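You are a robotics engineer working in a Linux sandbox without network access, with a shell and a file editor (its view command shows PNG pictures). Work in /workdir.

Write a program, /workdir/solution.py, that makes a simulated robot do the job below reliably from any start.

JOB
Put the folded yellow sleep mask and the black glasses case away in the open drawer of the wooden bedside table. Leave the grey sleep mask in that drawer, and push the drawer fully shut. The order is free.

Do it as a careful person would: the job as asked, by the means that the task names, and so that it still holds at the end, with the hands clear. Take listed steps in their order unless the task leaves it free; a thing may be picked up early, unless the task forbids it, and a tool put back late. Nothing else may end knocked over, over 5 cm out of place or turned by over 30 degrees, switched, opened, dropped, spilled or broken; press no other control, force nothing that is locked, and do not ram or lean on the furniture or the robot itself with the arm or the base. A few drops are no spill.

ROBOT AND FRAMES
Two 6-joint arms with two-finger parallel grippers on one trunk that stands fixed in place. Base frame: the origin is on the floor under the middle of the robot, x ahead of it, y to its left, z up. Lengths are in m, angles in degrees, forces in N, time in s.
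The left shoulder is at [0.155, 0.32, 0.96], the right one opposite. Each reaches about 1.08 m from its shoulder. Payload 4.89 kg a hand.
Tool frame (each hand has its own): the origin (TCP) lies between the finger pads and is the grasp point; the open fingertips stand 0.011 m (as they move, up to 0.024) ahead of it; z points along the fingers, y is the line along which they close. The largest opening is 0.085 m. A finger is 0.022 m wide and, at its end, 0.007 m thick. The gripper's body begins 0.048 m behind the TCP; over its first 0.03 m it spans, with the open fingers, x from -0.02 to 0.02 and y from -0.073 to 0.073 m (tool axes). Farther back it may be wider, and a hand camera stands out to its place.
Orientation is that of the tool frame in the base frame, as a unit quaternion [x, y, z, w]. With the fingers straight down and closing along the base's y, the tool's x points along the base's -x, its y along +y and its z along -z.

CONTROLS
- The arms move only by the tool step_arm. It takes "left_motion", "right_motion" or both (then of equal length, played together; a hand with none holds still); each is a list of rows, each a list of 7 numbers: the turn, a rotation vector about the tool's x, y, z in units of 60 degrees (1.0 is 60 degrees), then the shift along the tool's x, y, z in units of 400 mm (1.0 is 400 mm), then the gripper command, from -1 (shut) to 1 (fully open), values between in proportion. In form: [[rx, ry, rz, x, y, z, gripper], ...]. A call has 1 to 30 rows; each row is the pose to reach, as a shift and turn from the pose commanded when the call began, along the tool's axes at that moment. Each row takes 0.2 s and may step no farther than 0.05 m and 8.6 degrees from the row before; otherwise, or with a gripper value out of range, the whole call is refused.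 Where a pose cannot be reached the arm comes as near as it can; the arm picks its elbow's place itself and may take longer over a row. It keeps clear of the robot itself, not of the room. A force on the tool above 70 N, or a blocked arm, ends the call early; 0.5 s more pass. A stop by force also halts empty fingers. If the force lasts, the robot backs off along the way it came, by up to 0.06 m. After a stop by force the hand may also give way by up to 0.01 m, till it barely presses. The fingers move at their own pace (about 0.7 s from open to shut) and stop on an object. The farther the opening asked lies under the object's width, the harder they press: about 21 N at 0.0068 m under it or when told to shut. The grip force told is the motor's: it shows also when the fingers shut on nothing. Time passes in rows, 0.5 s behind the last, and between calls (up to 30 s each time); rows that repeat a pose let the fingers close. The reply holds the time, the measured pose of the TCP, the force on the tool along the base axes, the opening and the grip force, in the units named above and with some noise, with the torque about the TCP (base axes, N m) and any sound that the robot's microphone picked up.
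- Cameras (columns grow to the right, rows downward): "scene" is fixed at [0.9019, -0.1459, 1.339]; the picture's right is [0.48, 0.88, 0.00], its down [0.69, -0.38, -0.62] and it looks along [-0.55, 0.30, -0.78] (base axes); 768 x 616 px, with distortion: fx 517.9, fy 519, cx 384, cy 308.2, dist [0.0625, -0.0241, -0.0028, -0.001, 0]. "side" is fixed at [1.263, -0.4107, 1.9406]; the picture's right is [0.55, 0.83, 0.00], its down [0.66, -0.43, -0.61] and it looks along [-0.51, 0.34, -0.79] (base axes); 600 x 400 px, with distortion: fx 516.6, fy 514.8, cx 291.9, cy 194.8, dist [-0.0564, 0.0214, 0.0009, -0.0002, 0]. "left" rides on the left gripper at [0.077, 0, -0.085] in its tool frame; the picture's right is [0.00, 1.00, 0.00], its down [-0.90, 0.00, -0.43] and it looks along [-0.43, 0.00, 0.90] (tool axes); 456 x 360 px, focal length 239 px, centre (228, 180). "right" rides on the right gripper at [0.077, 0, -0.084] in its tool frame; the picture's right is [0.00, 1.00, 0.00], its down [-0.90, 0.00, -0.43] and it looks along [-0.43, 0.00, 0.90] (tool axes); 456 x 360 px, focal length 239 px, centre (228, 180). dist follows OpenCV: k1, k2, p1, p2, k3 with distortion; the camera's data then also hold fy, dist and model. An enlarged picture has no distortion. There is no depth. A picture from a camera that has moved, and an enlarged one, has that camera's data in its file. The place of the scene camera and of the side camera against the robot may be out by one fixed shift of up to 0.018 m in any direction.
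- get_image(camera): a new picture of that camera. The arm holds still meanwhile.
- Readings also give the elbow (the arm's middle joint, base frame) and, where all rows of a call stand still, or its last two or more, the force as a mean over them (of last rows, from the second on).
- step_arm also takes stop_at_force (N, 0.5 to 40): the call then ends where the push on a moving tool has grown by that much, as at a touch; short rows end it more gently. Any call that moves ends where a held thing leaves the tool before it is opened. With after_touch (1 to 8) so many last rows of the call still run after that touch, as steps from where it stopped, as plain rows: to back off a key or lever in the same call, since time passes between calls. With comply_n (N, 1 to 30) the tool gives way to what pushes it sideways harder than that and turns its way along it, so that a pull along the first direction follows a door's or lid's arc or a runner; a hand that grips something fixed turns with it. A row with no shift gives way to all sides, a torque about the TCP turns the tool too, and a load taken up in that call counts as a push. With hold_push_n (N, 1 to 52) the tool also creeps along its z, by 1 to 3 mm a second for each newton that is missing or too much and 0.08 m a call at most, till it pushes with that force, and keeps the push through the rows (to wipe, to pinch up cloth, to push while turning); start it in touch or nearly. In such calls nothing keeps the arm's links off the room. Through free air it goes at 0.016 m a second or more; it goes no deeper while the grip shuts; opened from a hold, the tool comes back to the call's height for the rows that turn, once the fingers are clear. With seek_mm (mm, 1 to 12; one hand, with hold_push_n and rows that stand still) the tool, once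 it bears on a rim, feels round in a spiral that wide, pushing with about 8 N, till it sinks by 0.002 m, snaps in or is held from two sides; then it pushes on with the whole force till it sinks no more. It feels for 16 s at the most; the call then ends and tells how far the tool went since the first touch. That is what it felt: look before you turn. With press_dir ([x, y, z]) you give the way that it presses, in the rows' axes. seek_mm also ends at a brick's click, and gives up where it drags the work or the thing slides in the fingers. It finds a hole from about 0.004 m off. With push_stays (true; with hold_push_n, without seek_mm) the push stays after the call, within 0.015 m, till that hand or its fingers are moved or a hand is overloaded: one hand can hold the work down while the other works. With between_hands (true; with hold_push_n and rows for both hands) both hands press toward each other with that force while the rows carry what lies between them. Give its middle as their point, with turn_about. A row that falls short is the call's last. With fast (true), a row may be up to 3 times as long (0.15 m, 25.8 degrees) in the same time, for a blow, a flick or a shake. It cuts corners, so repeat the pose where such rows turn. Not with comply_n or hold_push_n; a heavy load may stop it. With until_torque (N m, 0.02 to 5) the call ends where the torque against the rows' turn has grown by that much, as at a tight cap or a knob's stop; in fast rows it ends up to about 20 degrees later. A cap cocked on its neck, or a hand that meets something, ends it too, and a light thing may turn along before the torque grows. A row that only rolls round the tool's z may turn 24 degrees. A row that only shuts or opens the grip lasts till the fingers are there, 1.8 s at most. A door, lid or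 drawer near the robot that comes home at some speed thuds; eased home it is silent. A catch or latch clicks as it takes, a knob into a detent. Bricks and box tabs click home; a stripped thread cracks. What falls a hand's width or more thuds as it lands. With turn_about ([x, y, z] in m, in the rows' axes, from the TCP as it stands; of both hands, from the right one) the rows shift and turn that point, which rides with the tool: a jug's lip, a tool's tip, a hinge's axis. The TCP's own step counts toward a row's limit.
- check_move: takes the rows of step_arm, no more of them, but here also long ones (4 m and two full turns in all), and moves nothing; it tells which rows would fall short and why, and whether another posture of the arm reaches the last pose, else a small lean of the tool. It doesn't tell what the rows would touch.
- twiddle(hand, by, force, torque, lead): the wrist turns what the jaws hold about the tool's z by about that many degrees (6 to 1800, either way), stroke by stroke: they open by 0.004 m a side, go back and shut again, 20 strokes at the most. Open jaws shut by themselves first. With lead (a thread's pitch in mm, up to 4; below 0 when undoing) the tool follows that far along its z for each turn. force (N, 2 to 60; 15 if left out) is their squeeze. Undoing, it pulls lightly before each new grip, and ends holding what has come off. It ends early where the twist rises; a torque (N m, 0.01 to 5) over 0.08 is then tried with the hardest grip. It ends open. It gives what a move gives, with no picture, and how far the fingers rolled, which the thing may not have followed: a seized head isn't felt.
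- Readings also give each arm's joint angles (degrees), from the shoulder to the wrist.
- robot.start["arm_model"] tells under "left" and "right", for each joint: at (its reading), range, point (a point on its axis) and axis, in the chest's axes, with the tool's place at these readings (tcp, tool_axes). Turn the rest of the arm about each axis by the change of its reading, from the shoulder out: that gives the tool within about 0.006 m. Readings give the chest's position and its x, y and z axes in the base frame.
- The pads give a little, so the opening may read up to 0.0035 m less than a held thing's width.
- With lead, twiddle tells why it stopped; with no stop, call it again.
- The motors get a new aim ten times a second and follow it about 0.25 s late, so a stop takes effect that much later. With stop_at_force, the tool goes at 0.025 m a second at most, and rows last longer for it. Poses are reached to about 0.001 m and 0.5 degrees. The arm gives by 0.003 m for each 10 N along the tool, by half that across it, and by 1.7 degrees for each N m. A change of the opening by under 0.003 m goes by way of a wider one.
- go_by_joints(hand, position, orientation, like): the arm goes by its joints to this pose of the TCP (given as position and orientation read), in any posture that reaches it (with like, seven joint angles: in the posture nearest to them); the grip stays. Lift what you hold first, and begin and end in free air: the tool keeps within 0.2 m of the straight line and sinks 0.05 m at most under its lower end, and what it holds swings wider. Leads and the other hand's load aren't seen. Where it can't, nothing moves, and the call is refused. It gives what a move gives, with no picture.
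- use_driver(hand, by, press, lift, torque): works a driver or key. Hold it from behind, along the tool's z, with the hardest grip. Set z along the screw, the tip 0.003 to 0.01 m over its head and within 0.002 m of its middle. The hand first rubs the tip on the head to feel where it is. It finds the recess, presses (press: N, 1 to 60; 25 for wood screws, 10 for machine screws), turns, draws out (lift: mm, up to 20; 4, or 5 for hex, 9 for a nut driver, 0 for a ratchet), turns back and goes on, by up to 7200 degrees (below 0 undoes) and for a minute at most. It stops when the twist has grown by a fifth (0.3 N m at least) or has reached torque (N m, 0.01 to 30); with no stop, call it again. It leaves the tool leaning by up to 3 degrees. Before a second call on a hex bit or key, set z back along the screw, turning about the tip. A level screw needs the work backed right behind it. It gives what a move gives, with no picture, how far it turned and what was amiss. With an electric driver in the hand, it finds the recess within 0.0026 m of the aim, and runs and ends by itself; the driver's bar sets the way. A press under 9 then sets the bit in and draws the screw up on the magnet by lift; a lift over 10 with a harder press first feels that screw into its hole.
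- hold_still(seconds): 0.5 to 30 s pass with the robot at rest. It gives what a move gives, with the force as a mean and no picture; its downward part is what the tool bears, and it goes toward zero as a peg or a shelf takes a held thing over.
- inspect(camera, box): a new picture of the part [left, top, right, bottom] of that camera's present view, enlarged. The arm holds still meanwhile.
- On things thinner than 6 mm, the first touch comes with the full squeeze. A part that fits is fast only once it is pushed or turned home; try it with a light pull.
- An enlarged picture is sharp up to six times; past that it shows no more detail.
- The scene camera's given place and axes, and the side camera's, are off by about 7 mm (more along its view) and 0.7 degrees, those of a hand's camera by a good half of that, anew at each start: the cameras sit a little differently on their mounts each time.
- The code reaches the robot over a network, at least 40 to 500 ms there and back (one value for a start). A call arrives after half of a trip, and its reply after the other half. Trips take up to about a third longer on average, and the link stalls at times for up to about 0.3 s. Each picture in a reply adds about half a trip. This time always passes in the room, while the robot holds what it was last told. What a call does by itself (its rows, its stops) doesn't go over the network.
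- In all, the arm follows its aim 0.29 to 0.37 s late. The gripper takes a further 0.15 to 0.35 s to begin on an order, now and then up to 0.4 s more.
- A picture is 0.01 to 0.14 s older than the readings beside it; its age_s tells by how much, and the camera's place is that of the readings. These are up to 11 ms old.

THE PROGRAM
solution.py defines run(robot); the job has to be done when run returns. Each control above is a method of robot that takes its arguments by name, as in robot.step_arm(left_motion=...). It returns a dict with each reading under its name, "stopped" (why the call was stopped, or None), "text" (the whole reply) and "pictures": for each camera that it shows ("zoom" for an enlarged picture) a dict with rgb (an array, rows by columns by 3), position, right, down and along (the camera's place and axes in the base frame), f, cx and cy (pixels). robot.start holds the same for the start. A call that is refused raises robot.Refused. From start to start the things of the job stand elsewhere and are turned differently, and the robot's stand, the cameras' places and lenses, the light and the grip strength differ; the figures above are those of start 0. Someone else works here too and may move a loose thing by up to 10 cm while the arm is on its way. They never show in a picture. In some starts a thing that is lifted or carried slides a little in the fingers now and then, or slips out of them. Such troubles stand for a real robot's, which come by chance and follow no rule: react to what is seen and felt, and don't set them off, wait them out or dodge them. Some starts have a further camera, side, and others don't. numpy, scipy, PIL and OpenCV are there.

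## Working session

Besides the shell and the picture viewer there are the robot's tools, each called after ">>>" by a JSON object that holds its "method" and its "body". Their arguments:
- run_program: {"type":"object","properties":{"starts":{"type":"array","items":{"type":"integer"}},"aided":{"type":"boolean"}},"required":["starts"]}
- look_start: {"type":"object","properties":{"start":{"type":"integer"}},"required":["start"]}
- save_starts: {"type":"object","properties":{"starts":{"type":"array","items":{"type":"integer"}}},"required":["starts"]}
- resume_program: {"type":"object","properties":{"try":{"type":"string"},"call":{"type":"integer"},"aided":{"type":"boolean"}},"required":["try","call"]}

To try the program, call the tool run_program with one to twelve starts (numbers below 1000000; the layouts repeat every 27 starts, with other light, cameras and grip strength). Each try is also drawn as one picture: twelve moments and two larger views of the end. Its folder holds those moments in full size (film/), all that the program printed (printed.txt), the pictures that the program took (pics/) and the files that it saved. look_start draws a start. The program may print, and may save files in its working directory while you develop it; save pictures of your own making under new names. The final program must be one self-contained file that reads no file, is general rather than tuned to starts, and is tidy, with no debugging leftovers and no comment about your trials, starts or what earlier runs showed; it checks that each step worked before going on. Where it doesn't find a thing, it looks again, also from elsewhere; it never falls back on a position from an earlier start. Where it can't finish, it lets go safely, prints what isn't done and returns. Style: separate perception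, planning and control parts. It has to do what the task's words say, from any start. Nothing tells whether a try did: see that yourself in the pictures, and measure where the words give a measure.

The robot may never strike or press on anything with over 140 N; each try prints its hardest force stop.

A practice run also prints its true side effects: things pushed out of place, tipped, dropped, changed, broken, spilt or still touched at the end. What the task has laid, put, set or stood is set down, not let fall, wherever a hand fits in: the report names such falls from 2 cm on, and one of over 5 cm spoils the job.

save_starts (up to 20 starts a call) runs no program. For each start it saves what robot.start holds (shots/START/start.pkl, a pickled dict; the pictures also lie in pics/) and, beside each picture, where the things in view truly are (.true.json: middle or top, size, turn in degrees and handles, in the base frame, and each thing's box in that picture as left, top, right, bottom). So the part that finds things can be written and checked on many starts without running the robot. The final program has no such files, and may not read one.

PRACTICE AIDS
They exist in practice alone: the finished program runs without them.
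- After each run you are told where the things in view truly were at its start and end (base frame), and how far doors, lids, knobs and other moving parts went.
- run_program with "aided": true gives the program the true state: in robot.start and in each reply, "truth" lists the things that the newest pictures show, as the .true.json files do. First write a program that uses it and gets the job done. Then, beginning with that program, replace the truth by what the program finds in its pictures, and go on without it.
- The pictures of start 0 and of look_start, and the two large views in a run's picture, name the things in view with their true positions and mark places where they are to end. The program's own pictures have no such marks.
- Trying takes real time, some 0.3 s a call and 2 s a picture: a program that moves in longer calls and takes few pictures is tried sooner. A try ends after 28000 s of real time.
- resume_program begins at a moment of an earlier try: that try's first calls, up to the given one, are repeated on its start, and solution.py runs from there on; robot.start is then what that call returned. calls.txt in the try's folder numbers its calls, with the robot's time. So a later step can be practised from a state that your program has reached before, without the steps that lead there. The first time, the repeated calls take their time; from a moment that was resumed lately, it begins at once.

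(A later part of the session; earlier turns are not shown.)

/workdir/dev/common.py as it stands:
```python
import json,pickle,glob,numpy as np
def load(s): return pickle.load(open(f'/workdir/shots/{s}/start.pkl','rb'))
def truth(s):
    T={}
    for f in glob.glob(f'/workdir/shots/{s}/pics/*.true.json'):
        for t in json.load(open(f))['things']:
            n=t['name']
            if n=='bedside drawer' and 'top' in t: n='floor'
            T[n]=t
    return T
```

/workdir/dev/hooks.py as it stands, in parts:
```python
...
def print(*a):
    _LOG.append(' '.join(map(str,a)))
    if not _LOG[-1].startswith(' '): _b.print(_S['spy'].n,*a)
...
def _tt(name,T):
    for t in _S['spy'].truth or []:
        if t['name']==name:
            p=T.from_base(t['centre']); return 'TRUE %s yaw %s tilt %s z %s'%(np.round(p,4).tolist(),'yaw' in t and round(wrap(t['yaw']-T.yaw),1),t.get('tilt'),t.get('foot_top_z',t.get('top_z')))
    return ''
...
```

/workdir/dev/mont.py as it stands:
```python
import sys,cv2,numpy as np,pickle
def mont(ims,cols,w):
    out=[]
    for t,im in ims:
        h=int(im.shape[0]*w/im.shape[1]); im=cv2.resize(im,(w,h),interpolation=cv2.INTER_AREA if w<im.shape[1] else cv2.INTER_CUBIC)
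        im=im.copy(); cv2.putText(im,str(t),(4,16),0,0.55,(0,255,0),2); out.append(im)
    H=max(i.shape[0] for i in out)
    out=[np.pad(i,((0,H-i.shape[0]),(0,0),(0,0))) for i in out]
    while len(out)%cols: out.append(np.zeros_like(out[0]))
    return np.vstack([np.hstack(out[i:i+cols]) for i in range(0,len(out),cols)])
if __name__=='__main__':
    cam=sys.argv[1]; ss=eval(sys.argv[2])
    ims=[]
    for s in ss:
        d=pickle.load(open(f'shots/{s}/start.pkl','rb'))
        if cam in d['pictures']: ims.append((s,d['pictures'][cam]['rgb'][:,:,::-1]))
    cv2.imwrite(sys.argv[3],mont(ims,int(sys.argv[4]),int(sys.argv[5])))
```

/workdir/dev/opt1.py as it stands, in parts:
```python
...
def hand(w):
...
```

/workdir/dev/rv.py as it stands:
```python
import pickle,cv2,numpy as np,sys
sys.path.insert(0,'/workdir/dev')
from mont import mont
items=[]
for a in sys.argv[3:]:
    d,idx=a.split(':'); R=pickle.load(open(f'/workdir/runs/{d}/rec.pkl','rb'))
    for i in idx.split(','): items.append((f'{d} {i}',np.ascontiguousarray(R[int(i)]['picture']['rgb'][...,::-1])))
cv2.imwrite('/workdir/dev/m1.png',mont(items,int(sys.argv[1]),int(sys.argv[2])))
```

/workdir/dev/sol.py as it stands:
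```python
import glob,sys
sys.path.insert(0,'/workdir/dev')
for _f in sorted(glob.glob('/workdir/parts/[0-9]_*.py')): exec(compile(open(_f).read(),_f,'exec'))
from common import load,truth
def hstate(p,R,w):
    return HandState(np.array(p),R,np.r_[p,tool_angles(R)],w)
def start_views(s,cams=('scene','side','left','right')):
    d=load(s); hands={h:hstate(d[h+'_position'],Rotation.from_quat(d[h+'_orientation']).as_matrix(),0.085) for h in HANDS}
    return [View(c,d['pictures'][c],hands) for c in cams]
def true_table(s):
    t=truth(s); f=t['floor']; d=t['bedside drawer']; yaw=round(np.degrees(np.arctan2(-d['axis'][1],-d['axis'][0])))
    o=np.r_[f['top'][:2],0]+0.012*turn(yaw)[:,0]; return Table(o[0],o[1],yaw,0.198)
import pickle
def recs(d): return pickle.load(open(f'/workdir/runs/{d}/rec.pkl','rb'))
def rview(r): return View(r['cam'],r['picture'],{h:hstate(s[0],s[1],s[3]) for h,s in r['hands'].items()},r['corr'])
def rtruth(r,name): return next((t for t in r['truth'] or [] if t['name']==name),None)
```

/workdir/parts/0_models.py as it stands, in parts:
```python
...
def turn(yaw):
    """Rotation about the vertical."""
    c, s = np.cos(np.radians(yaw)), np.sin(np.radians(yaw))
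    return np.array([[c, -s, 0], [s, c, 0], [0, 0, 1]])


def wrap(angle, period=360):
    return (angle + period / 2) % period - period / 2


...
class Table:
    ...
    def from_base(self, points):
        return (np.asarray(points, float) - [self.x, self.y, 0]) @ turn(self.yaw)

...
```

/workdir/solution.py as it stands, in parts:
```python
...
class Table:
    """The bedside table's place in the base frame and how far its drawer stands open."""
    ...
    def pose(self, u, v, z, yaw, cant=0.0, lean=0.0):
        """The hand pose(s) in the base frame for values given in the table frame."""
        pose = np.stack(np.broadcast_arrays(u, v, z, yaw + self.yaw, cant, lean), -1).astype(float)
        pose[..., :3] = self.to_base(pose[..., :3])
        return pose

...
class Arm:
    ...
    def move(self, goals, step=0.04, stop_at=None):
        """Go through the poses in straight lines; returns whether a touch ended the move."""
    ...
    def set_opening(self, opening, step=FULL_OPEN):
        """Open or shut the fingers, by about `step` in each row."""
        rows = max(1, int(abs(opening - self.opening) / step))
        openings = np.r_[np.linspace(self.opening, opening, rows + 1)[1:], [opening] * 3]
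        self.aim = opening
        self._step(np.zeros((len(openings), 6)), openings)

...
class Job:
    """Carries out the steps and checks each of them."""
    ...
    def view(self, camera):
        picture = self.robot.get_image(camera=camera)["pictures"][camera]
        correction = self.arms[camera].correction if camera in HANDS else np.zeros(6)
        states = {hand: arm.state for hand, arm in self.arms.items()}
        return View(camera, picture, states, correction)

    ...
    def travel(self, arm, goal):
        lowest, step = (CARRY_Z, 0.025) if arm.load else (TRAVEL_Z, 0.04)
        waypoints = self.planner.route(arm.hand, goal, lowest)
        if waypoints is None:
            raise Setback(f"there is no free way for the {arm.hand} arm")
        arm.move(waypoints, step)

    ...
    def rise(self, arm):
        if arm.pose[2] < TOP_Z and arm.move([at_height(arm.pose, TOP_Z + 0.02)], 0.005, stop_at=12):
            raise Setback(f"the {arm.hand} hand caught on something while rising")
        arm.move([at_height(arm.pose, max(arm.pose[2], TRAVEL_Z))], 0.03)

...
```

```bash
cd /workdir; sed -n '/find.*yellow/,$p' runs/023_start25/log.txt | cut -c1-200 | sed 's/np.float64//'; echo; tail -8 runs/023_start22/log.txt | cut -c1-220; for d in runs/023_*; do echo == $d; grep -E "in hand|measure_table.*None|Setback|left the" $d/log.txt | cut -c1-110 | sed 's/np.float64//'; done
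```

```text
  find 21 yellow sleep mask 0.90 [-0.334, -0.38, 0.49, 160.0, 0.0] TRUE [-0.3446, -0.375, 0.498] yaw False tilt None z 0.51
  find 21 yellow sleep mask 0.86 [-0.322, -0.38, 0.49, 160.0, 0.0] TRUE [-0.3446, -0.375, 0.498] yaw False tilt None z 0.51
   [56] 203.1 l n=17  T=[-0.192, -0.2099, 0.6294] w=0.0851 F=[0.8, 0.3, 0.2]  
   [57] 207.3 l n=16  T=[-0.3354, -0.3791, 0.5988] w=0.0851 F=[-0.3, 0.4, 0.8]  
  find 22 yellow sleep mask 0.89 [-0.332, -0.382, 0.49, 158.0, 0.0] TRUE [-0.3446, -0.375, 0.498] yaw False tilt None z 0.51
   [59] 211.8 l n=5  T=[-0.332, -0.3812, 0.5454] w=0.0851 F=[0.1, 0.1, 0.8]  
  find 23 yellow sleep mask 0.85 [-0.33, -0.382, 0.49, 158.0, 0.0] TRUE [-0.3446, -0.375, 0.498] yaw False tilt None z 0.51
   [61] 215.9 l n=6  T=[-0.3299, -0.3829, 0.5224] w=0.0851 F=[0.2, 0.0, 0.5]  
   [62] 218.8 l n=17 {'stop': 3} T=[-0.3297, -0.3834, 0.5066] w=0.0851 F=[-0.8, 0.0, 1.9] stopped in row 11 (left hand): touch; the commande 
  find 24 yellow sleep mask 0.70 [-0.324, -0.384, 0.49, 158.0, 0.0] TRUE [-0.3446, -0.375, 0.496] yaw False tilt None z 0.507
   [64] 222.7 l n=27 {'hold': 4} T=[-0.3296, -0.3836, 0.5098] w=0.0809 F=[0.2, 0.0, 1.0] stopped in row 6 (left hand): the held thing left the tool; the commanded pose is now the measured one 
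   [65] 226.2 l n=26 {'hold': 4} T=[-0.3296, -0.3843, 0.5133] w=0.0673 F=[-0.9, 0.7, 1.1] stopped in row 8 (left hand): the held thing left the tool; the commanded pose is now the measured one 
   [66] 235.3 l n=23 {'hold': 4} T=[-0.3294, -0.3853, 0.5199] w=0.0100 F=[-0.9, 0.6, 4.1]  
   [67] 237.3 l n=6  T=[-0.3287, -0.3857, 0.5532] w=0.0100 F=[-0.9, -0.2, 0.4]  
  in hand 25 ([-16.7, 1.5, 11.1], False, None)
   [69] 242.8 l n=20  T=[-0.1921, -0.1867, 0.5493] w=0.0096 F=[-0.4, 0.6, -0.3]  
   [70] 247.5 l n=19  T=[-0.0784, -0.019, 0.544] w=0.0096 F=[-0.7, -0.1, -1.0]  
  in hand 26 ([-15.8, 3.0, 11.0], False, None)
   [72] 252.9 l n=21 {'stop': 4} T=[-0.0772, -0.0189, 0.4415] w=0.0096 F=[-0.3, 0.3, -0.8]  
   [73] 257.8 l n=20 {'stop': 4} T=[-0.077, -0.0199, 0.3513] w=0.0096 F=[1.0, 0.6, -0.2]  
   [74] 260.9 l n=13 {'stop': 3} T=[-0.0771, -0.0196, 0.3386] w=0.0096 F=[0.5, 0.7, 1.5] stopped in row 12 (left hand): touch; the commande 
  in hand 27 ([-15.3, 3.2, 9.6], False, None)
   [76] 265.4 l n=10  T=[-0.0773, -0.0195, 0.3382] w=0.0711 F=[0.4, 0.6, -0.5]  
   [77] 269.7 l n=17 {'stop': 12} T=[-0.0774, -0.0195, 0.4221] w=0.0711 F=[0.8, 0.8, 0.6]  
   [78] 273.8 l n=16 {'stop': 12} T=[-0.0779, -0.0192, 0.4922] w=0.0711 F=[0.4, 0.2, 0.0]  
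   [79] 275.6 l n=5  T=[-0.0779, -0.0198, 0.5796] w=0.0711 F=[0.3, -0.1, -0.2]  
   [80] 278.7 l n=11  T=[-0.0156, 0.0002, 0.6714] w=0.0711 F=[0.5, 1.2, 0.7]  
   [81] 280.8 l n=4  T=[-0.0156, 0.0002, 0.6714] w=0.0854 F=[-0.4, -0.1, -0.6]  
  measure_table 28 ([0.4854, 0.3397, 44.8295, 0.2591], [-1.3, -0.7, 0.5, -0.3, -2.0, -2.3], ('err', [-3.3, -1.1]))
  find 28 glasses case 0.81 [-0.1456, -0.078, 0.307, 122.0, 0.0] TRUE [-0.1469, -0.0791, 0.327] yaw 124.2 tilt 1 z [0.306, 0.348]
  find 28 yellow sleep mask 0.68 [-0.0696, -0.018, 0.307, 58.0, 0.0] TRUE [-0.0665, -0.0068, 0.326] yaw False tilt None z 0.352
  find 28 grey sleep mask 0.95 [-0.1496, 0.076, 0.307, 182.0, 0.0] TRUE [-0.1672, 0.0735, 0.315] yaw False tilt None z 0.327
  find 28 glasses case 0.81 [-0.1456, -0.078, 0.307, 122.0, 0.0] TRUE [-0.1469, -0.0791, 0.327] yaw 124.2 tilt 1 z [0.306, 0.348]
  find 28 yellow sleep mask 0.68 [-0.0696, -0.018, 0.307, 58.0, 0.0] TRUE [-0.0665, -0.0068, 0.326] yaw False tilt None z 0.352
  measure_case [-0.1447, -0.0781, 0.307, 123.0152, 0.0]
  find 28 yellow sleep mask 0.68 [-0.0696, -0.018, 0.307, 58.0, 0.0] TRUE [-0.0665, -0.0068, 0.326] yaw False tilt None z 0.352
   [83] 292.1 l n=4  T=[-0.0156, 0.0005, 0.6714] w=0.0000 F=[-0.5, 0.4, 1.0]  
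   [84] 296.0 l n=15  T=[-0.2767, -0.0599, 0.4603] w=0.0000 F=[-0.3, 0.1, 0.8]  
   [85] 299.5 l n=13 {'stop': 5} T=[-0.2782, -0.0601, 0.409] w=0.0000 F=[-0.2, -0.2, -0.2]  
   [86] 304.1 l n=19 {'stop': 20} T=[-0.1852, -0.0599, 0.4098] w=0.0000 F=[-3.0, -1.6, -0.3]  
   [87] 308.6 l n=18 {'stop': 20} T=[-0.1019, -0.0593, 0.4102] w=0.0000 F=[-3.5, -1.2, 0.1]  
   [88] 313.0 l n=18 {'stop': 20} T=[-0.0249, -0.0604, 0.4106] w=0.0000 F=[-2.3, -3.4, -0.3]  
   [89] 316.9 l n=15 {'stop': 10} T=[-0.0124, -0.0602, 0.4109] w=0.0000 F=[-5.2, -7.2, 0.0]  ['heard: thud']
   [90] 318.8 l n=14 {'stop': 10} T=[-0.0125, -0.0601, 0.4108] w=0.0000 F=[-0.9, -1.7, -0.7] stopped in row 6 (left hand): touch; the commanded 
   [91] 322.2 l n=13  T=[-0.0452, -0.058, 0.5781] w=0.0000 F=[0.2, 0.6, 0.5]  

   [82] 289.1 l n=15  T=[-0.278, -0.0623, 0.4607] w=0.0002 F=[-0.2, -0.3, 0.1]  
   [83] 292.6 l n=13 {'stop': 5} T=[-0.2789, -0.0606, 0.41] w=0.0002 F=[-0.1, -0.6, 1.5]  
   [84] 297.3 l n=19 {'stop': 20} T=[-0.1913, -0.0585, 0.4103] w=0.0002 F=[-2.8, -1.7, 0.5]  
   [85] 301.9 l n=19 {'stop': 20} T=[-0.1017, -0.0594, 0.4109] w=0.0002 F=[-3.1, -1.9, -0.1]  
   [86] 306.4 l n=18 {'stop': 20} T=[-0.0264, -0.0586, 0.4105] w=0.0002 F=[-2.7, -2.4, -0.2]  
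   [87] 310.5 l n=16 {'stop': 10} T=[-0.0118, -0.0586, 0.4098] w=0.0002 F=[-1.7, -2.7, 0.4]  
   [88] 312.6 l n=15 {'stop': 10} T=[-0.0095, -0.0593, 0.4099] w=0.0002 F=[-2.3, -0.6, -1.0] stopped in row 7 (left hand): touch; the commanded ['heard: thud']
   [89] 316.1 l n=13  T=[-0.04, -0.0608, 0.5806] w=0.0002 F=[0.1, -0.2, 0.0]  
== runs/023_start16
  in hand 15 ([1.5, 4.8, 8.1], (-2.3), 1)
  in hand 16 ([1.6, 4.8, 7.7], (-2.3), 1)
  in hand 17 ([0.7, 4.7, 7.7], (-2.2), 1)
  in hand 26 ([-18.1, 1.7, 10.5], False, None)
  in hand 27 ([-16.5, 3.0, 11.2], False, None)
  in hand 28 ([-16.9, 3.2, 10.6], False, None)
== runs/023_start19
  in hand 14 ([5.2, 4.5, 7.4], (-1.4), 1)
  in hand 15 ([5.1, 4.3, 7.5], (-1.3), 2)
  in hand 16 ([5.3, 4.7, 13.9], (-0.4), 8)
  in hand 25 ([-17.6, -0.0, 10.2], False, None)
  in hand 26 ([-15.5, -0.4, 8.8], False, None)
  in hand 27 ([-15.6, 0.3, 8.0], False, None)
== runs/023_start20
  in hand 15 ([5.5, 4.3, 6.9], (-2.7), 14)
  in hand 16 ([5.0, 5.0, 7.1], (-2.9), 14)
  in hand 17 ([4.8, 4.3, 6.7], (-2.4), 12)
  in hand 26 ([-16.5, 0.3, 10.2], False, None)
  in hand 27 ([-14.2, 1.4, 8.5], False, None)
  in hand 28 ([-13.7, 0.7, 8.2], False, None)
== runs/023_start22
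  in hand 14 ([4.0, 4.0, 8.8], (-0.7), 5)
  in hand 15 ([4.1, 3.7, 8.5], (-0.2), 5)
  in hand 16 ([3.6, 3.6, 8.5], (-1.1), 8)
  in hand 25 ([-16.6, 1.6, 9.7], False, None)
  in hand 26 ([-15.0, 1.2, 9.4], False, None)
  in hand 27 ([-15.5, 1.6, 9.1], False, None)
== runs/023_start23
  in hand 14 ([3.7, -4.6, 8.1], (-1.1), 0)
  in hand 15 ([4.8, -4.9, 7.4], (-0.7), 1)
  in hand 16 ([4.4, -4.4, 7.5], (-1.1), 0)
  in hand 25 ([-18.5, -0.5, 10.7], False, None)
  in hand 26 ([-17.0, 0.7, 10.4], False, None)
  in hand 27 ([-16.8, 0.8, 8.9], False, None)
== runs/023_start24
  in hand 14 ([-0.7, 4.8, 9.3], (0.4), 1)
  in hand 15 ([-1.0, 4.3, 9.7], (-0.6), 4)
  in hand 16 ([-0.3, 4.6, 9.6], (-0.1), 4)
  measure_table 17 None
  in hand 26 ([-18.7, -0.1, 10.6], False, None)
  in hand 27 ([-18.2, -0.0, 11.6], False, None)
  in hand 28 ([-18.2, -0.1, 10.1], False, None)
== runs/023_start25
  in hand 14 ([2.9, -4.1, 6.4], (-1.4), 1)
  in hand 15 ([3.1, -4.3, 6.5], (-1.1), 1)
  in hand 16 ([3.5, -4.2, 6.6], (-1.1), 1)
   [64] 222.7 l n=27 {'hold': 4} T=[-0.3296, -0.3836, 0.5098] w=0.0809 F=[0.2, 0.0, 1.0] stopped in row 6 (lef
   [65] 226.2 l n=26 {'hold': 4} T=[-0.3296, -0.3843, 0.5133] w=0.0673 F=[-0.9, 0.7, 1.1] stopped in row 8 (le
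  in hand 25 ([-16.7, 1.5, 11.1], False, None)
  in hand 26 ([-15.8, 3.0, 11.0], False, None)
  in hand 27 ([-15.3, 3.2, 9.6], False, None)
== runs/023_start26
  in hand 16 ([-0.2, -4.2, 7.8], (-0.0), 0)
  in hand 17 ([-0.3, -4.2, 7.0], (-1.3), 5)
  in hand 18 ([-1.4, -4.1, 8.1], (-0.7), 5)
  measure_table 19 None
  in hand 28 ([-17.6, -0.7, 10.5], False, None)
  in hand 29 ([-16.6, -0.4, 9.6], False, None)
  in hand 30 ([-15.7, 0.8, 8.7], False, None)
== runs/023_start27
  in hand 14 ([1.6, -4.5, 7.2], (-0.3), 3)
  in hand 15 ([1.2, -3.4, 3.6], (-1.2), 15)
  in hand 16 ([1.7, -3.0, 4.2], (-1.2), 15)
  in hand 25 ([-18.5, 0.8, 10.2], False, None)
  in hand 26 ([-17.1, 1.5, 9.2], False, None)
  in hand 27 ([-16.6, 1.6, 8.4], False, None)
== runs/023_start28
  in hand 15 ([0.9, -5.1, 7.2], (-0.1), 1)
  in hand 16 ([1.3, -4.5, 8.2], (-0.1), 4)
  in hand 17 ([1.2, -3.9, 7.8], (-0.5), 8)
  in hand 26 ([-18.0, 1.6, 10.9], False, None)
  in hand 27 ([-17.0, 3.6, 12.3], False, None)
  in hand 28 ([-16.7, 3.6, 10.8], False, None)
== runs/023_start29
  in hand 14 ([1.9, -4.3, 8.3], (-1.0), 1)
  in hand 15 ([1.4, -4.5, 8.1], (-1.1), 1)
  in hand 16 ([1.7, -4.4, 7.9], (-1.5), 1)
  in hand 25 ([-17.7, 0.2, 10.4], False, None)
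  in hand 26 ([-15.9, -0.1, 9.1], False, None)
  in hand 27 ([-16.0, 0.1, 8.2], False, None)
== runs/023_start5
  in hand 14 ([1.2, -4.2, 7.6], (0.3), 1)
  in hand 15 ([0.7, -4.3, 7.1], (0.9), 1)
  in hand 16 ([1.0, -3.6, 6.3], (-0.1), 9)
  in hand 25 ([-16.0, 0.1, 10.6], False, None)
  in hand 26 ([-15.2, 0.8, 9.8], False, None)
  in hand 27 ([-14.9, 1.1, 9.0], False, None)
```

```bash
cd /workdir; python3 - <<'EOF'
import pickle
R=pickle.load(open('runs/023_start25/rec.pkl','rb'))
for i,r in enumerate(R): print(i,r['cam'],r['caller'],r['n'],r['load'])
EOF
```

```text
0 scene all_views 1 False
1 right all_views 2 None
2 left all_views 3 None
3 side all_views 4 False
4 right look_from 8 None
5 right look_from 19 None
6 scene all_views 20 False
7 right all_views 21 None
8 left all_views 22 None
9 side all_views 23 False
10 left look_from 27 None
11 left look_again 29 None
12 left look_again 31 None
13 left look_again 34 None
14 left put_in 38 glasses case
15 left put_in 40 glasses case
16 left put_in 44 glasses case
17 left look_from 51 None
18 scene all_views 52 False
19 right all_views 53 None
20 left all_views 54 None
21 side all_views 55 False
22 left look_again 58 None
23 left look_again 60 None
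24 left look_again 63 None
25 left put_in 68 yellow sleep mask
26 left put_in 71 yellow sleep mask
27 left put_in 75 yellow sleep mask
28 left look_from 82 None
```

```bash
cd /workdir; python3 dev/rv.py 3 600 023_start25:24,25,26,27,28 023_start23:28 023_start23:25,26,27
```

```text
(no output)
```

View /workdir/dev/m1.png

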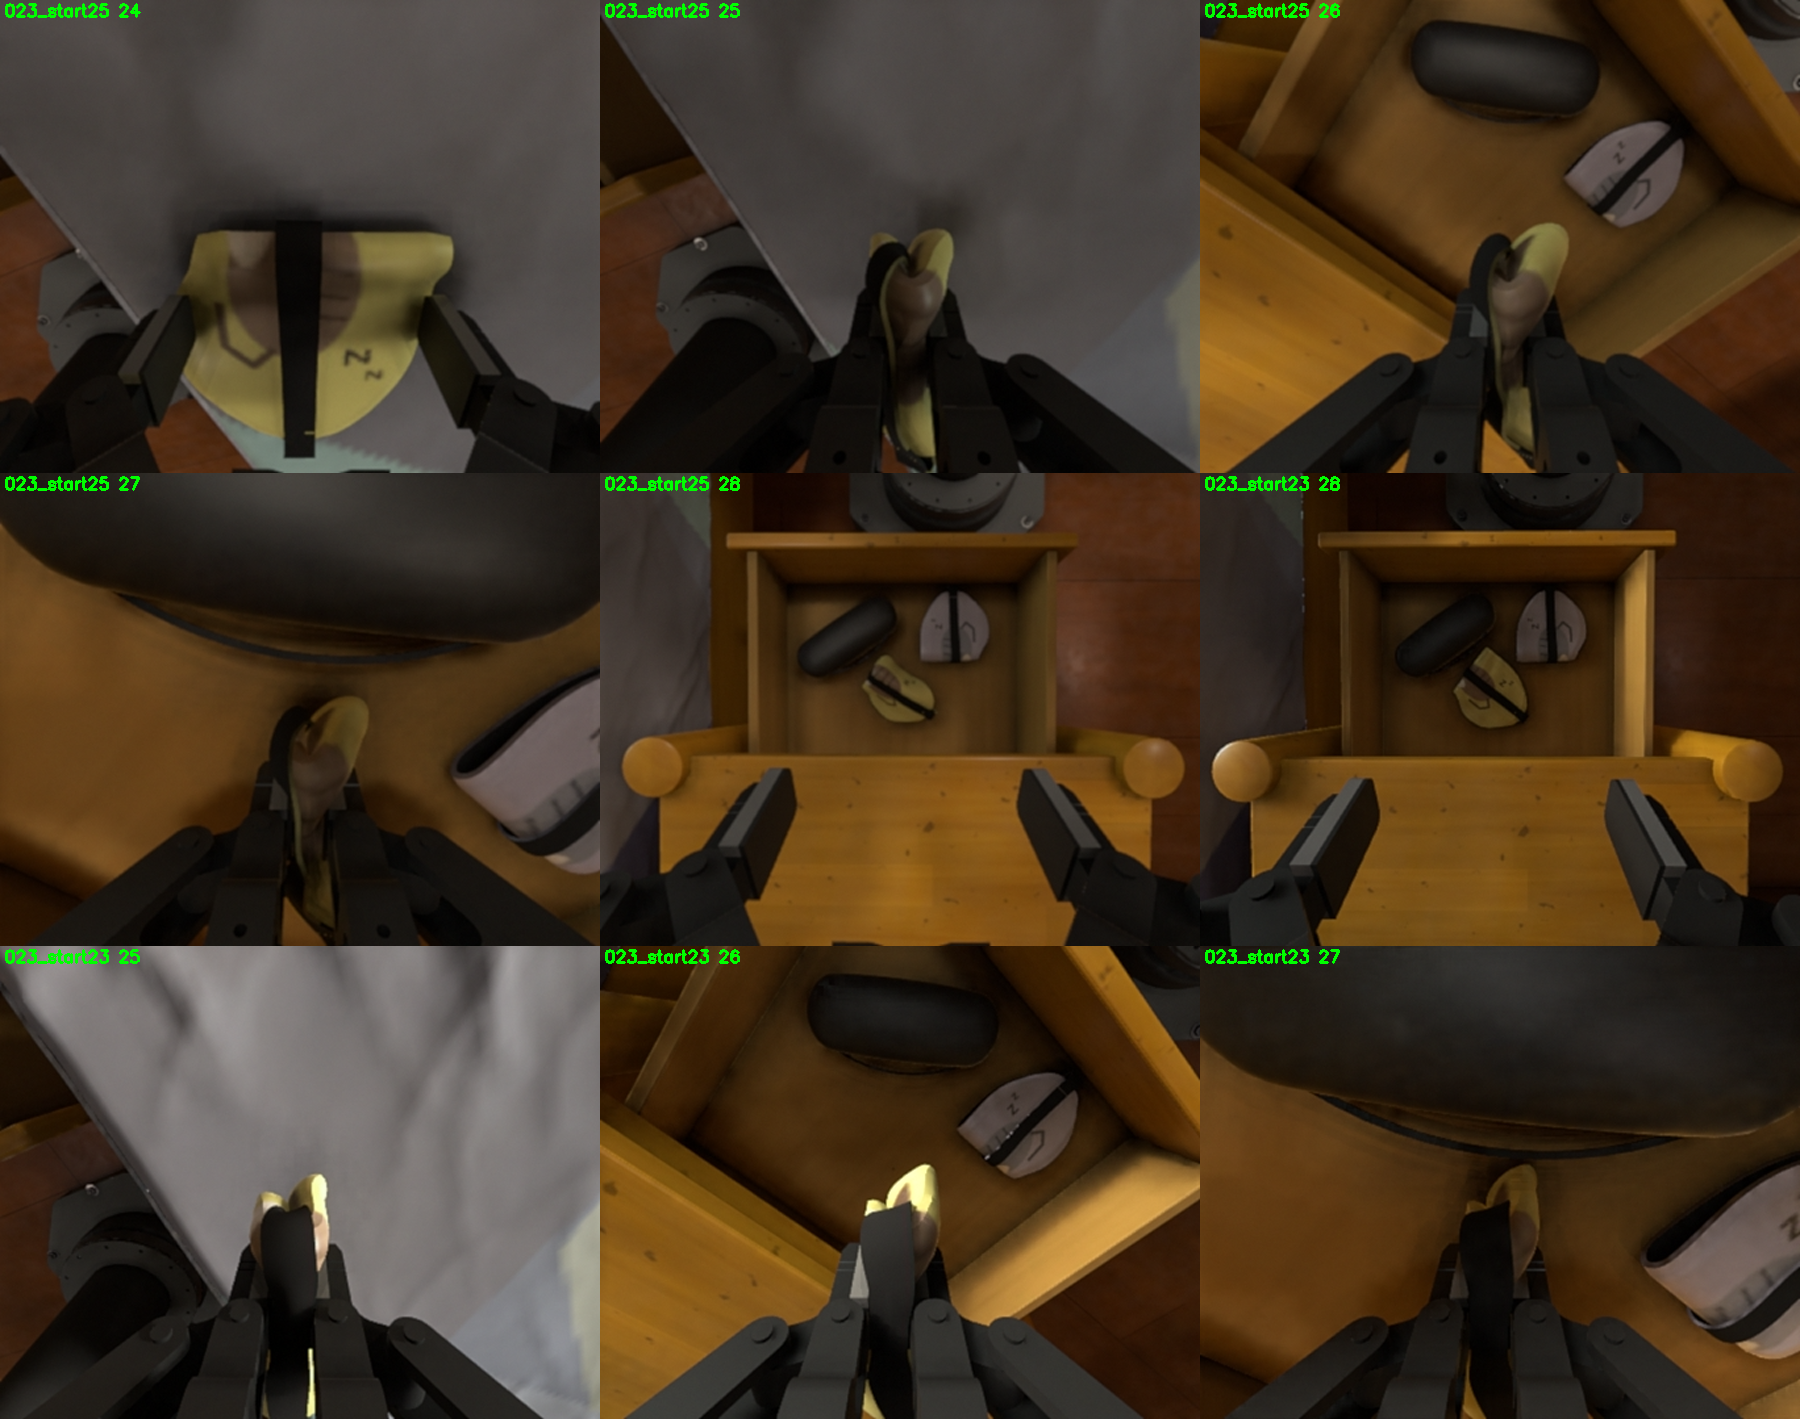

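```bash
cd /workdir; sed -n 60,86p runs/023_start25/calls.txt | cut -c1-120; cat > dev/exp.sh <<'EOF'
#!/bin/bash
# build with an experiment file appended (overrides _run)
cd /workdir; cat parts/[0-9]_*.py dev/hooks.py "$1" > solution.py; python3 -m py_compile solution.py
EOF
chmod +x dev/exp.sh; cat > dev/e_press.py <<'EOF'

def _snap(job,arm,name):
    v=job.view(arm.hand); cv2.imwrite(name+'.png',v.picture['rgb'][...,::-1]); print(name,_tt('yellow sleep mask',job.table),[t for t in _S['spy'].truth if 'yellow' in t['name']])
def _run(robot):
    job=Job(robot); job.table=Table(0.4854,0.3397,44.83,0.2591); arm=job.working=job.arms['left']; T=job.table
    u,v,yaw=-0.0696,-0.018,58
    job.travel(arm,T.pose(u,v,0.40,yaw+180)); _snap(job,arm,'a')
    arm.set_opening(0)
    arm.move([T.pose(u,v,0.335,yaw+180)],0.003,stop_at=3); _snap(job,arm,'b')
    arm.move([T.pose(u,v,0.40,yaw+180)],0.01); arm.set_opening(0.07); _snap(job,arm,'c')
    job.rise(arm)
EOF
dev/exp.sh dev/e_press.py
```

```text
60 212.0 s get_image
61 215.9 s step_arm
62 218.8 s step_arm
63 219.1 s get_image
64 222.7 s step_arm
65 226.2 s step_arm
66 235.3 s step_arm
67 237.3 s step_arm
68 237.5 s get_image
69 242.8 s step_arm
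70 247.5 s step_arm
71 247.8 s get_image
72 252.9 s step_arm
73 257.8 s step_arm
74 260.9 s step_arm
75 261.1 s get_image
76 265.4 s step_arm
77 269.7 s step_arm
78 273.8 s step_arm
79 275.6 s step_arm
80 278.7 s step_arm
81 280.8 s step_arm
82 281.0 s get_image
83 292.1 s step_arm
84 296.0 s step_arm
85 299.5 s step_arm
86 304.1 s step_arm
```

>>> {"method": "resume_program", "body": {"try": "023_start25", "call": 82, "aided": true}}

```text
start 25: the program crashed; ended at 284 s after 1 calls; force stops 1, the hardest at 70 N; side effects: the machine was left at fault (strap fault mask yellow); picture: runs/024_start25/film.png
truly, at the start (base frame, m): yellow sleep mask middle [0.506, -0.169, 0.498]; bedside drawer top [0.476, 0.329, 0.307], turned -45.0 degrees; glasses case middle [0.751, 0.436, 0.493], turned -129.0 degrees; bedside drawer middle [0.458, 0.311, 0.338], slid to 0.198 (shut 0.0, open 0.27)
truly, at the end (base frame, m): yellow sleep mask middle [0.44, 0.286, 0.323]; bedside drawer top [0.432, 0.285, 0.307], turned -45.0 degrees; glasses case middle [0.437, 0.18, 0.327], turned 170.0 degrees; bedside drawer middle [0.414, 0.267, 0.338], slid to 0.2602 (shut 0.0, open 0.27); grey sleep mask middle [0.315, 0.274, 0.315]
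truly, parts that move: bedside drawer slides from 0 (shut) to 270 (open) mm: 198 at the start, 198 to 260.2 on the way, 260.2 at the end
sounds []
1 cpu 0 s
Traceback (most recent call last):
  File "solution.py", line 1399, in run
    try: _run(_S['spy'])
         ~~~~^^^^^^^^^^^
  File "solution.py", line 1408, in _run
    job.travel(arm,T.pose(u,v,0.40,yaw+180)); _snap(job,arm,'a')
    ~~~~~~~~~~^^^^^^^^^^^^^^^^^^^^^^^^^^^^^^
  File "solution.py", line 1123, in travel
    arm.move(waypoints, step)
    ~~~~~~~~^^^^^^^^^^^^^^^^^
  File "solution.py", line 977, in move
    raise Setback(f"the {self.hand} arm was stopped: {stopped}")
<run_path>.Setback: the left arm was stopped: stopped in row 16 (left hand): the force on the tool passed its limit at 70 N (the readings are from after the stop); the commanded pose is now the measured one
```

```bash
cd /workdir; cat > dev/e_press.py <<'EOF'

def _snap(job,arm,name):
    v=job.view(arm.hand); cv2.imwrite(name+'.png',v.picture['rgb'][...,::-1]); print(name,_tt('yellow sleep mask',job.table),[t for t in _S['spy'].truth if 'yellow' in t['name']])
def _run(robot):
    job=Job(robot); job.table=Table(0.4854,0.3397,44.83,0.2591); arm=job.working=job.arms['left']; T=job.table
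    u,v,yaw=-0.0696,-0.018,58
    arm.set_opening(0)
    job.travel(arm,T.pose(u-0.02,v-0.02,0.5,yaw+180))
    arm.move([T.pose(u-0.02,v-0.02,0.41,yaw+180)],0.005,stop_at=4); _snap(job,arm,'a')
    arm.move([T.pose(u-0.005,v,0.41,yaw+180),T.pose(u-0.005,v,0.335,yaw+180)],0.003,stop_at=3); _snap(job,arm,'b')
    arm.move([T.pose(u-0.02,v-0.02,0.41,yaw+180)],0.01); _snap(job,arm,'c')
    job.rise(arm)
EOF
dev/exp.sh dev/e_press.py
```

```text
(no output)
```

>>> {"method": "resume_program", "body": {"try": "023_start25", "call": 82, "aided": true}}

```text
start 25: the program ran to its end; ended at 311 s after 11 calls; force stops 0; side effects: the machine was left at fault (strap fault mask yellow); picture: runs/025_start25/film.png
truly, at the start (base frame, m): yellow sleep mask middle [0.506, -0.169, 0.498]; bedside drawer top [0.476, 0.329, 0.307], turned -45.0 degrees; glasses case middle [0.751, 0.436, 0.493], turned -129.0 degrees; bedside drawer middle [0.458, 0.311, 0.338], slid to 0.198 (shut 0.0, open 0.27)
truly, at the end (base frame, m): yellow sleep mask middle [0.439, 0.283, 0.318]; bedside drawer top [0.432, 0.285, 0.307], turned -45.0 degrees; glasses case middle [0.437, 0.18, 0.327], turned 170.0 degrees; bedside drawer middle [0.414, 0.267, 0.338], slid to 0.2602 (shut 0.0, open 0.27); grey sleep mask middle [0.315, 0.274, 0.315]
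truly, parts that move: bedside drawer slides from 0 (shut) to 270 (open) mm: 198 at the start, 198 to 260.2 on the way, 260.2 at the end
4 a TRUE [-0.0701, -0.0061, 0.323] yaw False tilt None z 0.349 [{'name': 'yellow sleep mask', 'centre': [0.44, 0.286, 0.323], 'corners': [[0.452, 0.332, 0.311], [0.419, 0.342, 0.323], [0.417, 0.231, 0.316], [0.47, 0.242, 0.322]], 'top_z': 0.349}]
7 b TRUE [-0.0708, -0.0054, 0.315] yaw False tilt None z 0.329 [{'name': 'yellow sleep mask', 'centre': [0.439, 0.286, 0.315], 'corners': [[0.485, 0.301, 0.315], [0.42, 0.342, 0.323], [0.398, 0.25, 0.316], [0.454, 0.234, 0.316]], 'top_z': 0.329}]
9 c TRUE [-0.0729, -0.0075, 0.318] yaw False tilt None z 0.333 [{'name': 'yellow sleep mask', 'centre': [0.439, 0.283, 0.318], 'corners': [[0.477, 0.311, 0.311], [0.421, 0.34, 0.321], [0.401, 0.235, 0.317], [0.477, 0.24, 0.317]], 'top_z': 0.333}]
sounds []
11 cpu 0 s
```

```bash
cd /workdir; cat runs/025_start25/log.txt | grep '\[' | cut -c1-160 | head -20; python3 dev/rv.py 3 600 025_start25:0,1,2
```

```text
   [1] 283.1 l n=4  T=[-0.0157, 0.0025, 0.6705] w=0.0000 F=[0.1, -0.6, 1.0]  
   [2] 286.8 l n=14  T=[-0.0878, -0.0389, 0.5] w=0.0000 F=[-0.3, -0.5, -0.1]  
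   [3] 291.8 l n=21 {'stop': 4} T=[-0.0906, -0.0374, 0.4104] w=0.0000 F=[-0.4, -0.2, 0.8]  
a TRUE [-0.0701, -0.0061, 0.323] yaw False tilt None z 0.349 [{'name': 'yellow sleep mask', 'centre': [0.44, 0.286, 0.323], 'corners': [[0.452, 0.332, 0.311], [
   [5] 296.6 l n=18 {'stop': 3} T=[-0.0742, -0.0183, 0.3829] w=0.0000 F=[0.0, -1.0, 0.8]  
   [6] 300.7 l n=18 {'stop': 3} T=[-0.0743, -0.0178, 0.3395] w=0.0000 F=[-0.4, -0.3, 2.7] stopped in row 17 (left hand): touch; the commande 
b TRUE [-0.0708, -0.0054, 0.315] yaw False tilt None z 0.329 [{'name': 'yellow sleep mask', 'centre': [0.439, 0.286, 0.315], 'corners': [[0.485, 0.301, 0.315], 
   [8] 303.9 l n=10  T=[-0.0901, -0.038, 0.4087] w=0.0000 F=[-0.1, 0.0, -0.4]  
c TRUE [-0.0729, -0.0075, 0.318] yaw False tilt None z 0.333 [{'name': 'yellow sleep mask', 'centre': [0.439, 0.283, 0.318], 'corners': [[0.477, 0.311, 0.311], 
   [10] 308.8 l n=19 {'stop': 12} T=[-0.0902, -0.0388, 0.4929] w=0.0000 F=[0.4, -0.2, 0.9]  
   [11] 310.7 l n=5  T=[-0.0907, -0.0391, 0.5791] w=0.0000 F=[-0.3, 0.6, 0.9]  
```

View /workdir/dev/m1.png

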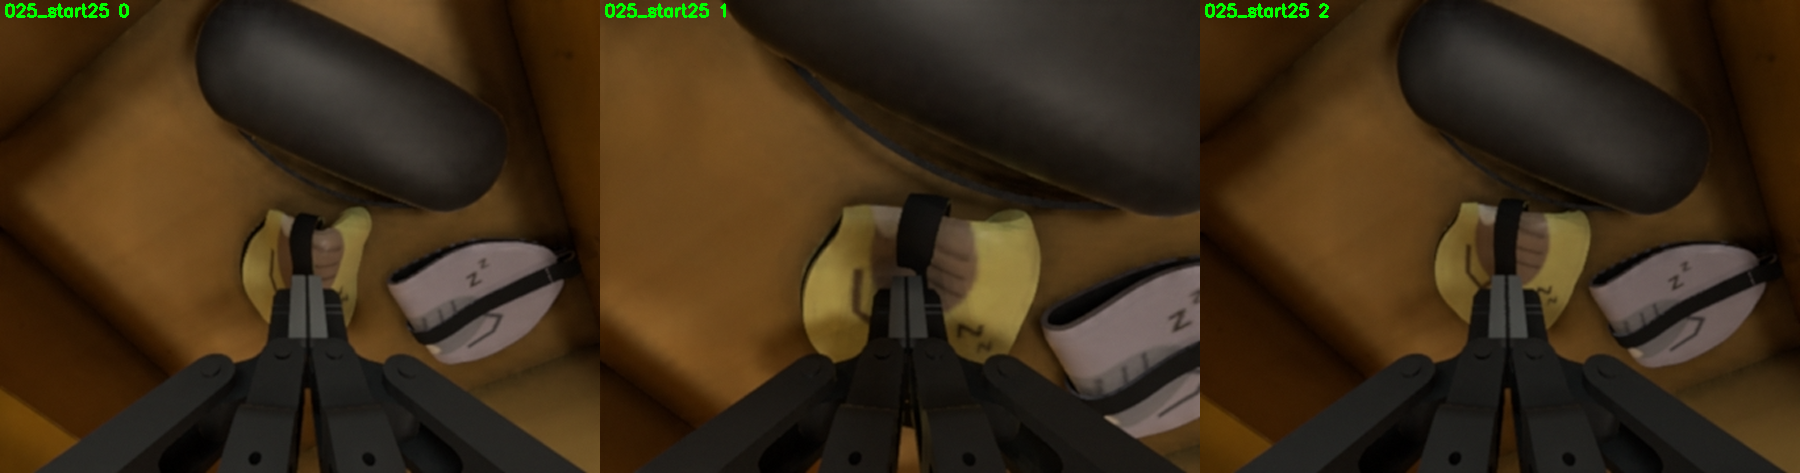

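```bash
cd /workdir; cat > dev/e_noop.py <<'EOF'

def _run(robot):
    robot.hold_still(seconds=0.5)
EOF
dev/exp.sh dev/e_noop.py
```

```text
(no output)
```

>>> {"method": "resume_program", "body": {"try": "023_start25", "call": 65}}

```text
start 25: the program ran to its end; ended at 230 s after 1 calls; force stops 0; side effects: mask yellow is still touched; the machine was left at fault (strap fault mask yellow); picture: runs/026_start25/film.png
truly, at the start (base frame, m): yellow sleep mask middle [0.506, -0.169, 0.498]; bedside drawer top [0.476, 0.329, 0.307], turned -45.0 degrees; glasses case middle [0.751, 0.436, 0.493], turned -129.0 degrees; bedside drawer middle [0.458, 0.311, 0.338], slid to 0.198 (shut 0.0, open 0.27)
truly, at the end (base frame, m): yellow sleep mask middle [0.509, -0.172, 0.51]; bedside drawer top [0.432, 0.285, 0.307], turned -45.0 degrees; glasses case middle [0.437, 0.18, 0.327], turned 170.0 degrees; bedside drawer middle [0.414, 0.267, 0.338], slid to 0.2602 (shut 0.0, open 0.27)
truly, parts that move: bedside drawer slides from 0 (shut) to 270 (open) mm: 198 at the start, 198 to 260.2 on the way, 260.2 at the end
sounds []
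1 cpu 0 s
```

>>> {"method": "resume_program", "body": {"try": "023_start25", "call": 66}}

```text
start 25: the program ran to its end; ended at 238 s after 1 calls; force stops 0; side effects: mask yellow is still touched; the machine was left at fault (strap fault mask yellow); picture: runs/027_start25/film.png
truly, at the start (base frame, m): yellow sleep mask middle [0.506, -0.169, 0.498]; bedside drawer top [0.476, 0.329, 0.307], turned -45.0 degrees; glasses case middle [0.751, 0.436, 0.493], turned -129.0 degrees; bedside drawer middle [0.458, 0.311, 0.338], slid to 0.198 (shut 0.0, open 0.27)
truly, at the end (base frame, m): yellow sleep mask middle [0.509, -0.172, 0.51]; bedside drawer top [0.432, 0.285, 0.307], turned -45.0 degrees; glasses case middle [0.437, 0.18, 0.327], turned 170.0 degrees; bedside drawer middle [0.414, 0.267, 0.338], slid to 0.2602 (shut 0.0, open 0.27)
truly, parts that move: bedside drawer slides from 0 (shut) to 270 (open) mm: 198 at the start, 198 to 260.2 on the way, 260.2 at the end
sounds []
1 cpu 0 s
```

>>> {"method": "resume_program", "body": {"try": "023_start25", "call": 75}}

```text
start 25: the program ran to its end; ended at 263 s after 1 calls; force stops 0; side effects: mask yellow is still touched; the machine was left at fault (strap fault mask yellow); picture: runs/028_start25/film.png
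truly, at the start (base frame, m): yellow sleep mask middle [0.506, -0.169, 0.498]; bedside drawer top [0.476, 0.329, 0.307], turned -45.0 degrees; glasses case middle [0.751, 0.436, 0.493], turned -129.0 degrees; bedside drawer middle [0.458, 0.311, 0.338], slid to 0.198 (shut 0.0, open 0.27)
truly, at the end (base frame, m): yellow sleep mask middle [0.441, 0.285, 0.328]; bedside drawer top [0.432, 0.285, 0.307], turned -45.0 degrees; glasses case middle [0.437, 0.18, 0.327], turned 170.0 degrees; bedside drawer middle [0.414, 0.267, 0.338], slid to 0.2602 (shut 0.0, open 0.27); grey sleep mask middle [0.315, 0.274, 0.315]
truly, parts that move: bedside drawer slides from 0 (shut) to 270 (open) mm: 198 at the start, 198 to 260.2 on the way, 260.2 at the end
sounds []
1 cpu 0 s
```

```bash
cd /workdir; grep -E "hold" runs/023_start23/log.txt runs/023_start24/log.txt | cut -c1-200; cat runs/026_start25/calls.txt | tail -5; ls runs/026_start25 runs/026_start25/film
```

```text
runs/023_start23/log.txt:   [65] 218.0 l n=27 {'hold': 4} T=[-0.323, -0.3809, 0.5199] w=0.0100 F=[-1.5, 1.1, 5.1]  
runs/023_start24/log.txt:   [66] 256.6 l n=27 {'hold': 4} T=[-0.3273, -0.3788, 0.5202] w=0.0096 F=[-0.5, 0.3, 4.6]  
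62 217.0 s step_arm
63 217.2 s get_image
64 220.9 s step_arm
65 228.7 s step_arm
66 229.9 s hold_still
runs/026_start25:
calls.txt
film
film.png
log.txt
printed.txt
rec.pkl
solution.py

runs/026_start25/film:
00_0s.png
01_22s.png
02_44s.png
03_58s.png
04_79s.png
05_97s.png
06_121s.png
07_137s.png
08_157s.png
09_183s.png
10_214s.png
11_230s.png
```

>>> {"method": "resume_program", "body": {"try": "023_start25", "call": 64}}

```text
start 25: the program ran to its end; ended at 222 s after 1 calls; force stops 0; side effects: mask yellow is still touched; picture: runs/029_start25/film.png
truly, at the start (base frame, m): yellow sleep mask middle [0.506, -0.169, 0.498]; bedside drawer top [0.476, 0.329, 0.307], turned -45.0 degrees; glasses case middle [0.751, 0.436, 0.493], turned -129.0 degrees; bedside drawer middle [0.458, 0.311, 0.338], slid to 0.198 (shut 0.0, open 0.27)
truly, at the end (base frame, m): yellow sleep mask middle [0.506, -0.17, 0.501]; bedside drawer top [0.432, 0.285, 0.307], turned -45.0 degrees; glasses case middle [0.437, 0.18, 0.327], turned 170.0 degrees; bedside drawer middle [0.414, 0.267, 0.338], slid to 0.2602 (shut 0.0, open 0.27)
truly, parts that move: bedside drawer slides from 0 (shut) to 270 (open) mm: 198 at the start, 198 to 260.2 on the way, 260.2 at the end
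sounds []
1 cpu 0 s
```

>>> {"method": "resume_program", "body": {"try": "023_start23", "call": 68}}

```text
start 23: the program ran to its end; ended at 222 s after 1 calls; force stops 0; side effects: mask yellow is still touched; picture: runs/030_start23/film.png
truly, at the start (base frame, m): yellow sleep mask middle [0.506, -0.169, 0.498]; bedside drawer top [0.476, 0.329, 0.307], turned -45.0 degrees; glasses case middle [0.608, 0.614, 0.493], turned -133.0 degrees; bedside drawer middle [0.458, 0.311, 0.338], slid to 0.198 (shut 0.0, open 0.27)
truly, at the end (base frame, m): yellow sleep mask middle [0.497, 0.065, 0.538]; bedside drawer top [0.432, 0.285, 0.307], turned -45.0 degrees; glasses case middle [0.434, 0.181, 0.327], turned 171.0 degrees; bedside drawer middle [0.414, 0.267, 0.338], slid to 0.2605 (shut 0.0, open 0.27); grey sleep mask middle [0.315, 0.274, 0.315]
truly, parts that move: bedside drawer slides from 0 (shut) to 270 (open) mm: 198 at the start, 198 to 260.5 on the way, 260.5 at the end
sounds []
1 cpu 0 s
```

```bash
cd /workdir/dev; cat > t_pinch.py <<'EOF'
from sol import *
from mont import mont
import os
items=[]
for d in sorted(x for pat in sys.argv[1:] for x in glob.glob('/workdir/runs/'+pat)):
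    if not os.path.exists(d+'/rec.pkl'): continue
    d=os.path.basename(d); s=int(d.split('start')[1]); T=true_table(s%27); R=recs(d)
    for i,r in enumerate(R):
        if r['load']=='yellow sleep mask' and not R[i-1]['load']:
            q=R[i-1]; v=rview(q); t=rtruth(R[i-3],'yellow sleep mask')
            if not t: continue
            e=T.from_base(v.hand.position)-T.from_base(t['centre']); e=e@turn(158)*1e3; yaw=wrap(v.hand.pose[3]-T.yaw-158,180); flip=abs(wrap(v.hand.pose[3]-T.yaw-158))>90
            log=open(f'/workdir/runs/{d}/log.txt').read()
            lab='%s %.0f %.0f y%.0f %s s%d'%(d.replace('_start',' '),e[0],e[1],yaw,'F' if flip else '',log.count('left the'))
            print(lab,'z %.4f w %.4f'%(v.hand.pose[2],r['hands'][r['cam']][3]),np.round(T.from_base(t['centre']),3))
            im=r['picture']['rgb'][150:360,148:308,::-1].astype(float); im=np.uint8(np.clip((im/255)**0.6*255,0,255))
            items.append((lab,cv2.resize(im,None,fx=1.4,fy=1.4)))
cv2.imwrite('m1.png',mont(items,8,224))
EOF
python3 t_pinch.py '02[0-3]_*'
```

```text
Traceback (most recent call last):
  File "/workdir/dev/t_pinch.py", line 13, in <module>
    log=open(f'/workdir/runs/{d}/log.txt').read()
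        ~~~~^^^^^^^^^^^^^^^^^^^^^^^^^^^^^^
FileNotFoundError: [Errno 2] No such file or directory: '/workdir/runs/020_start12/log.txt'
```

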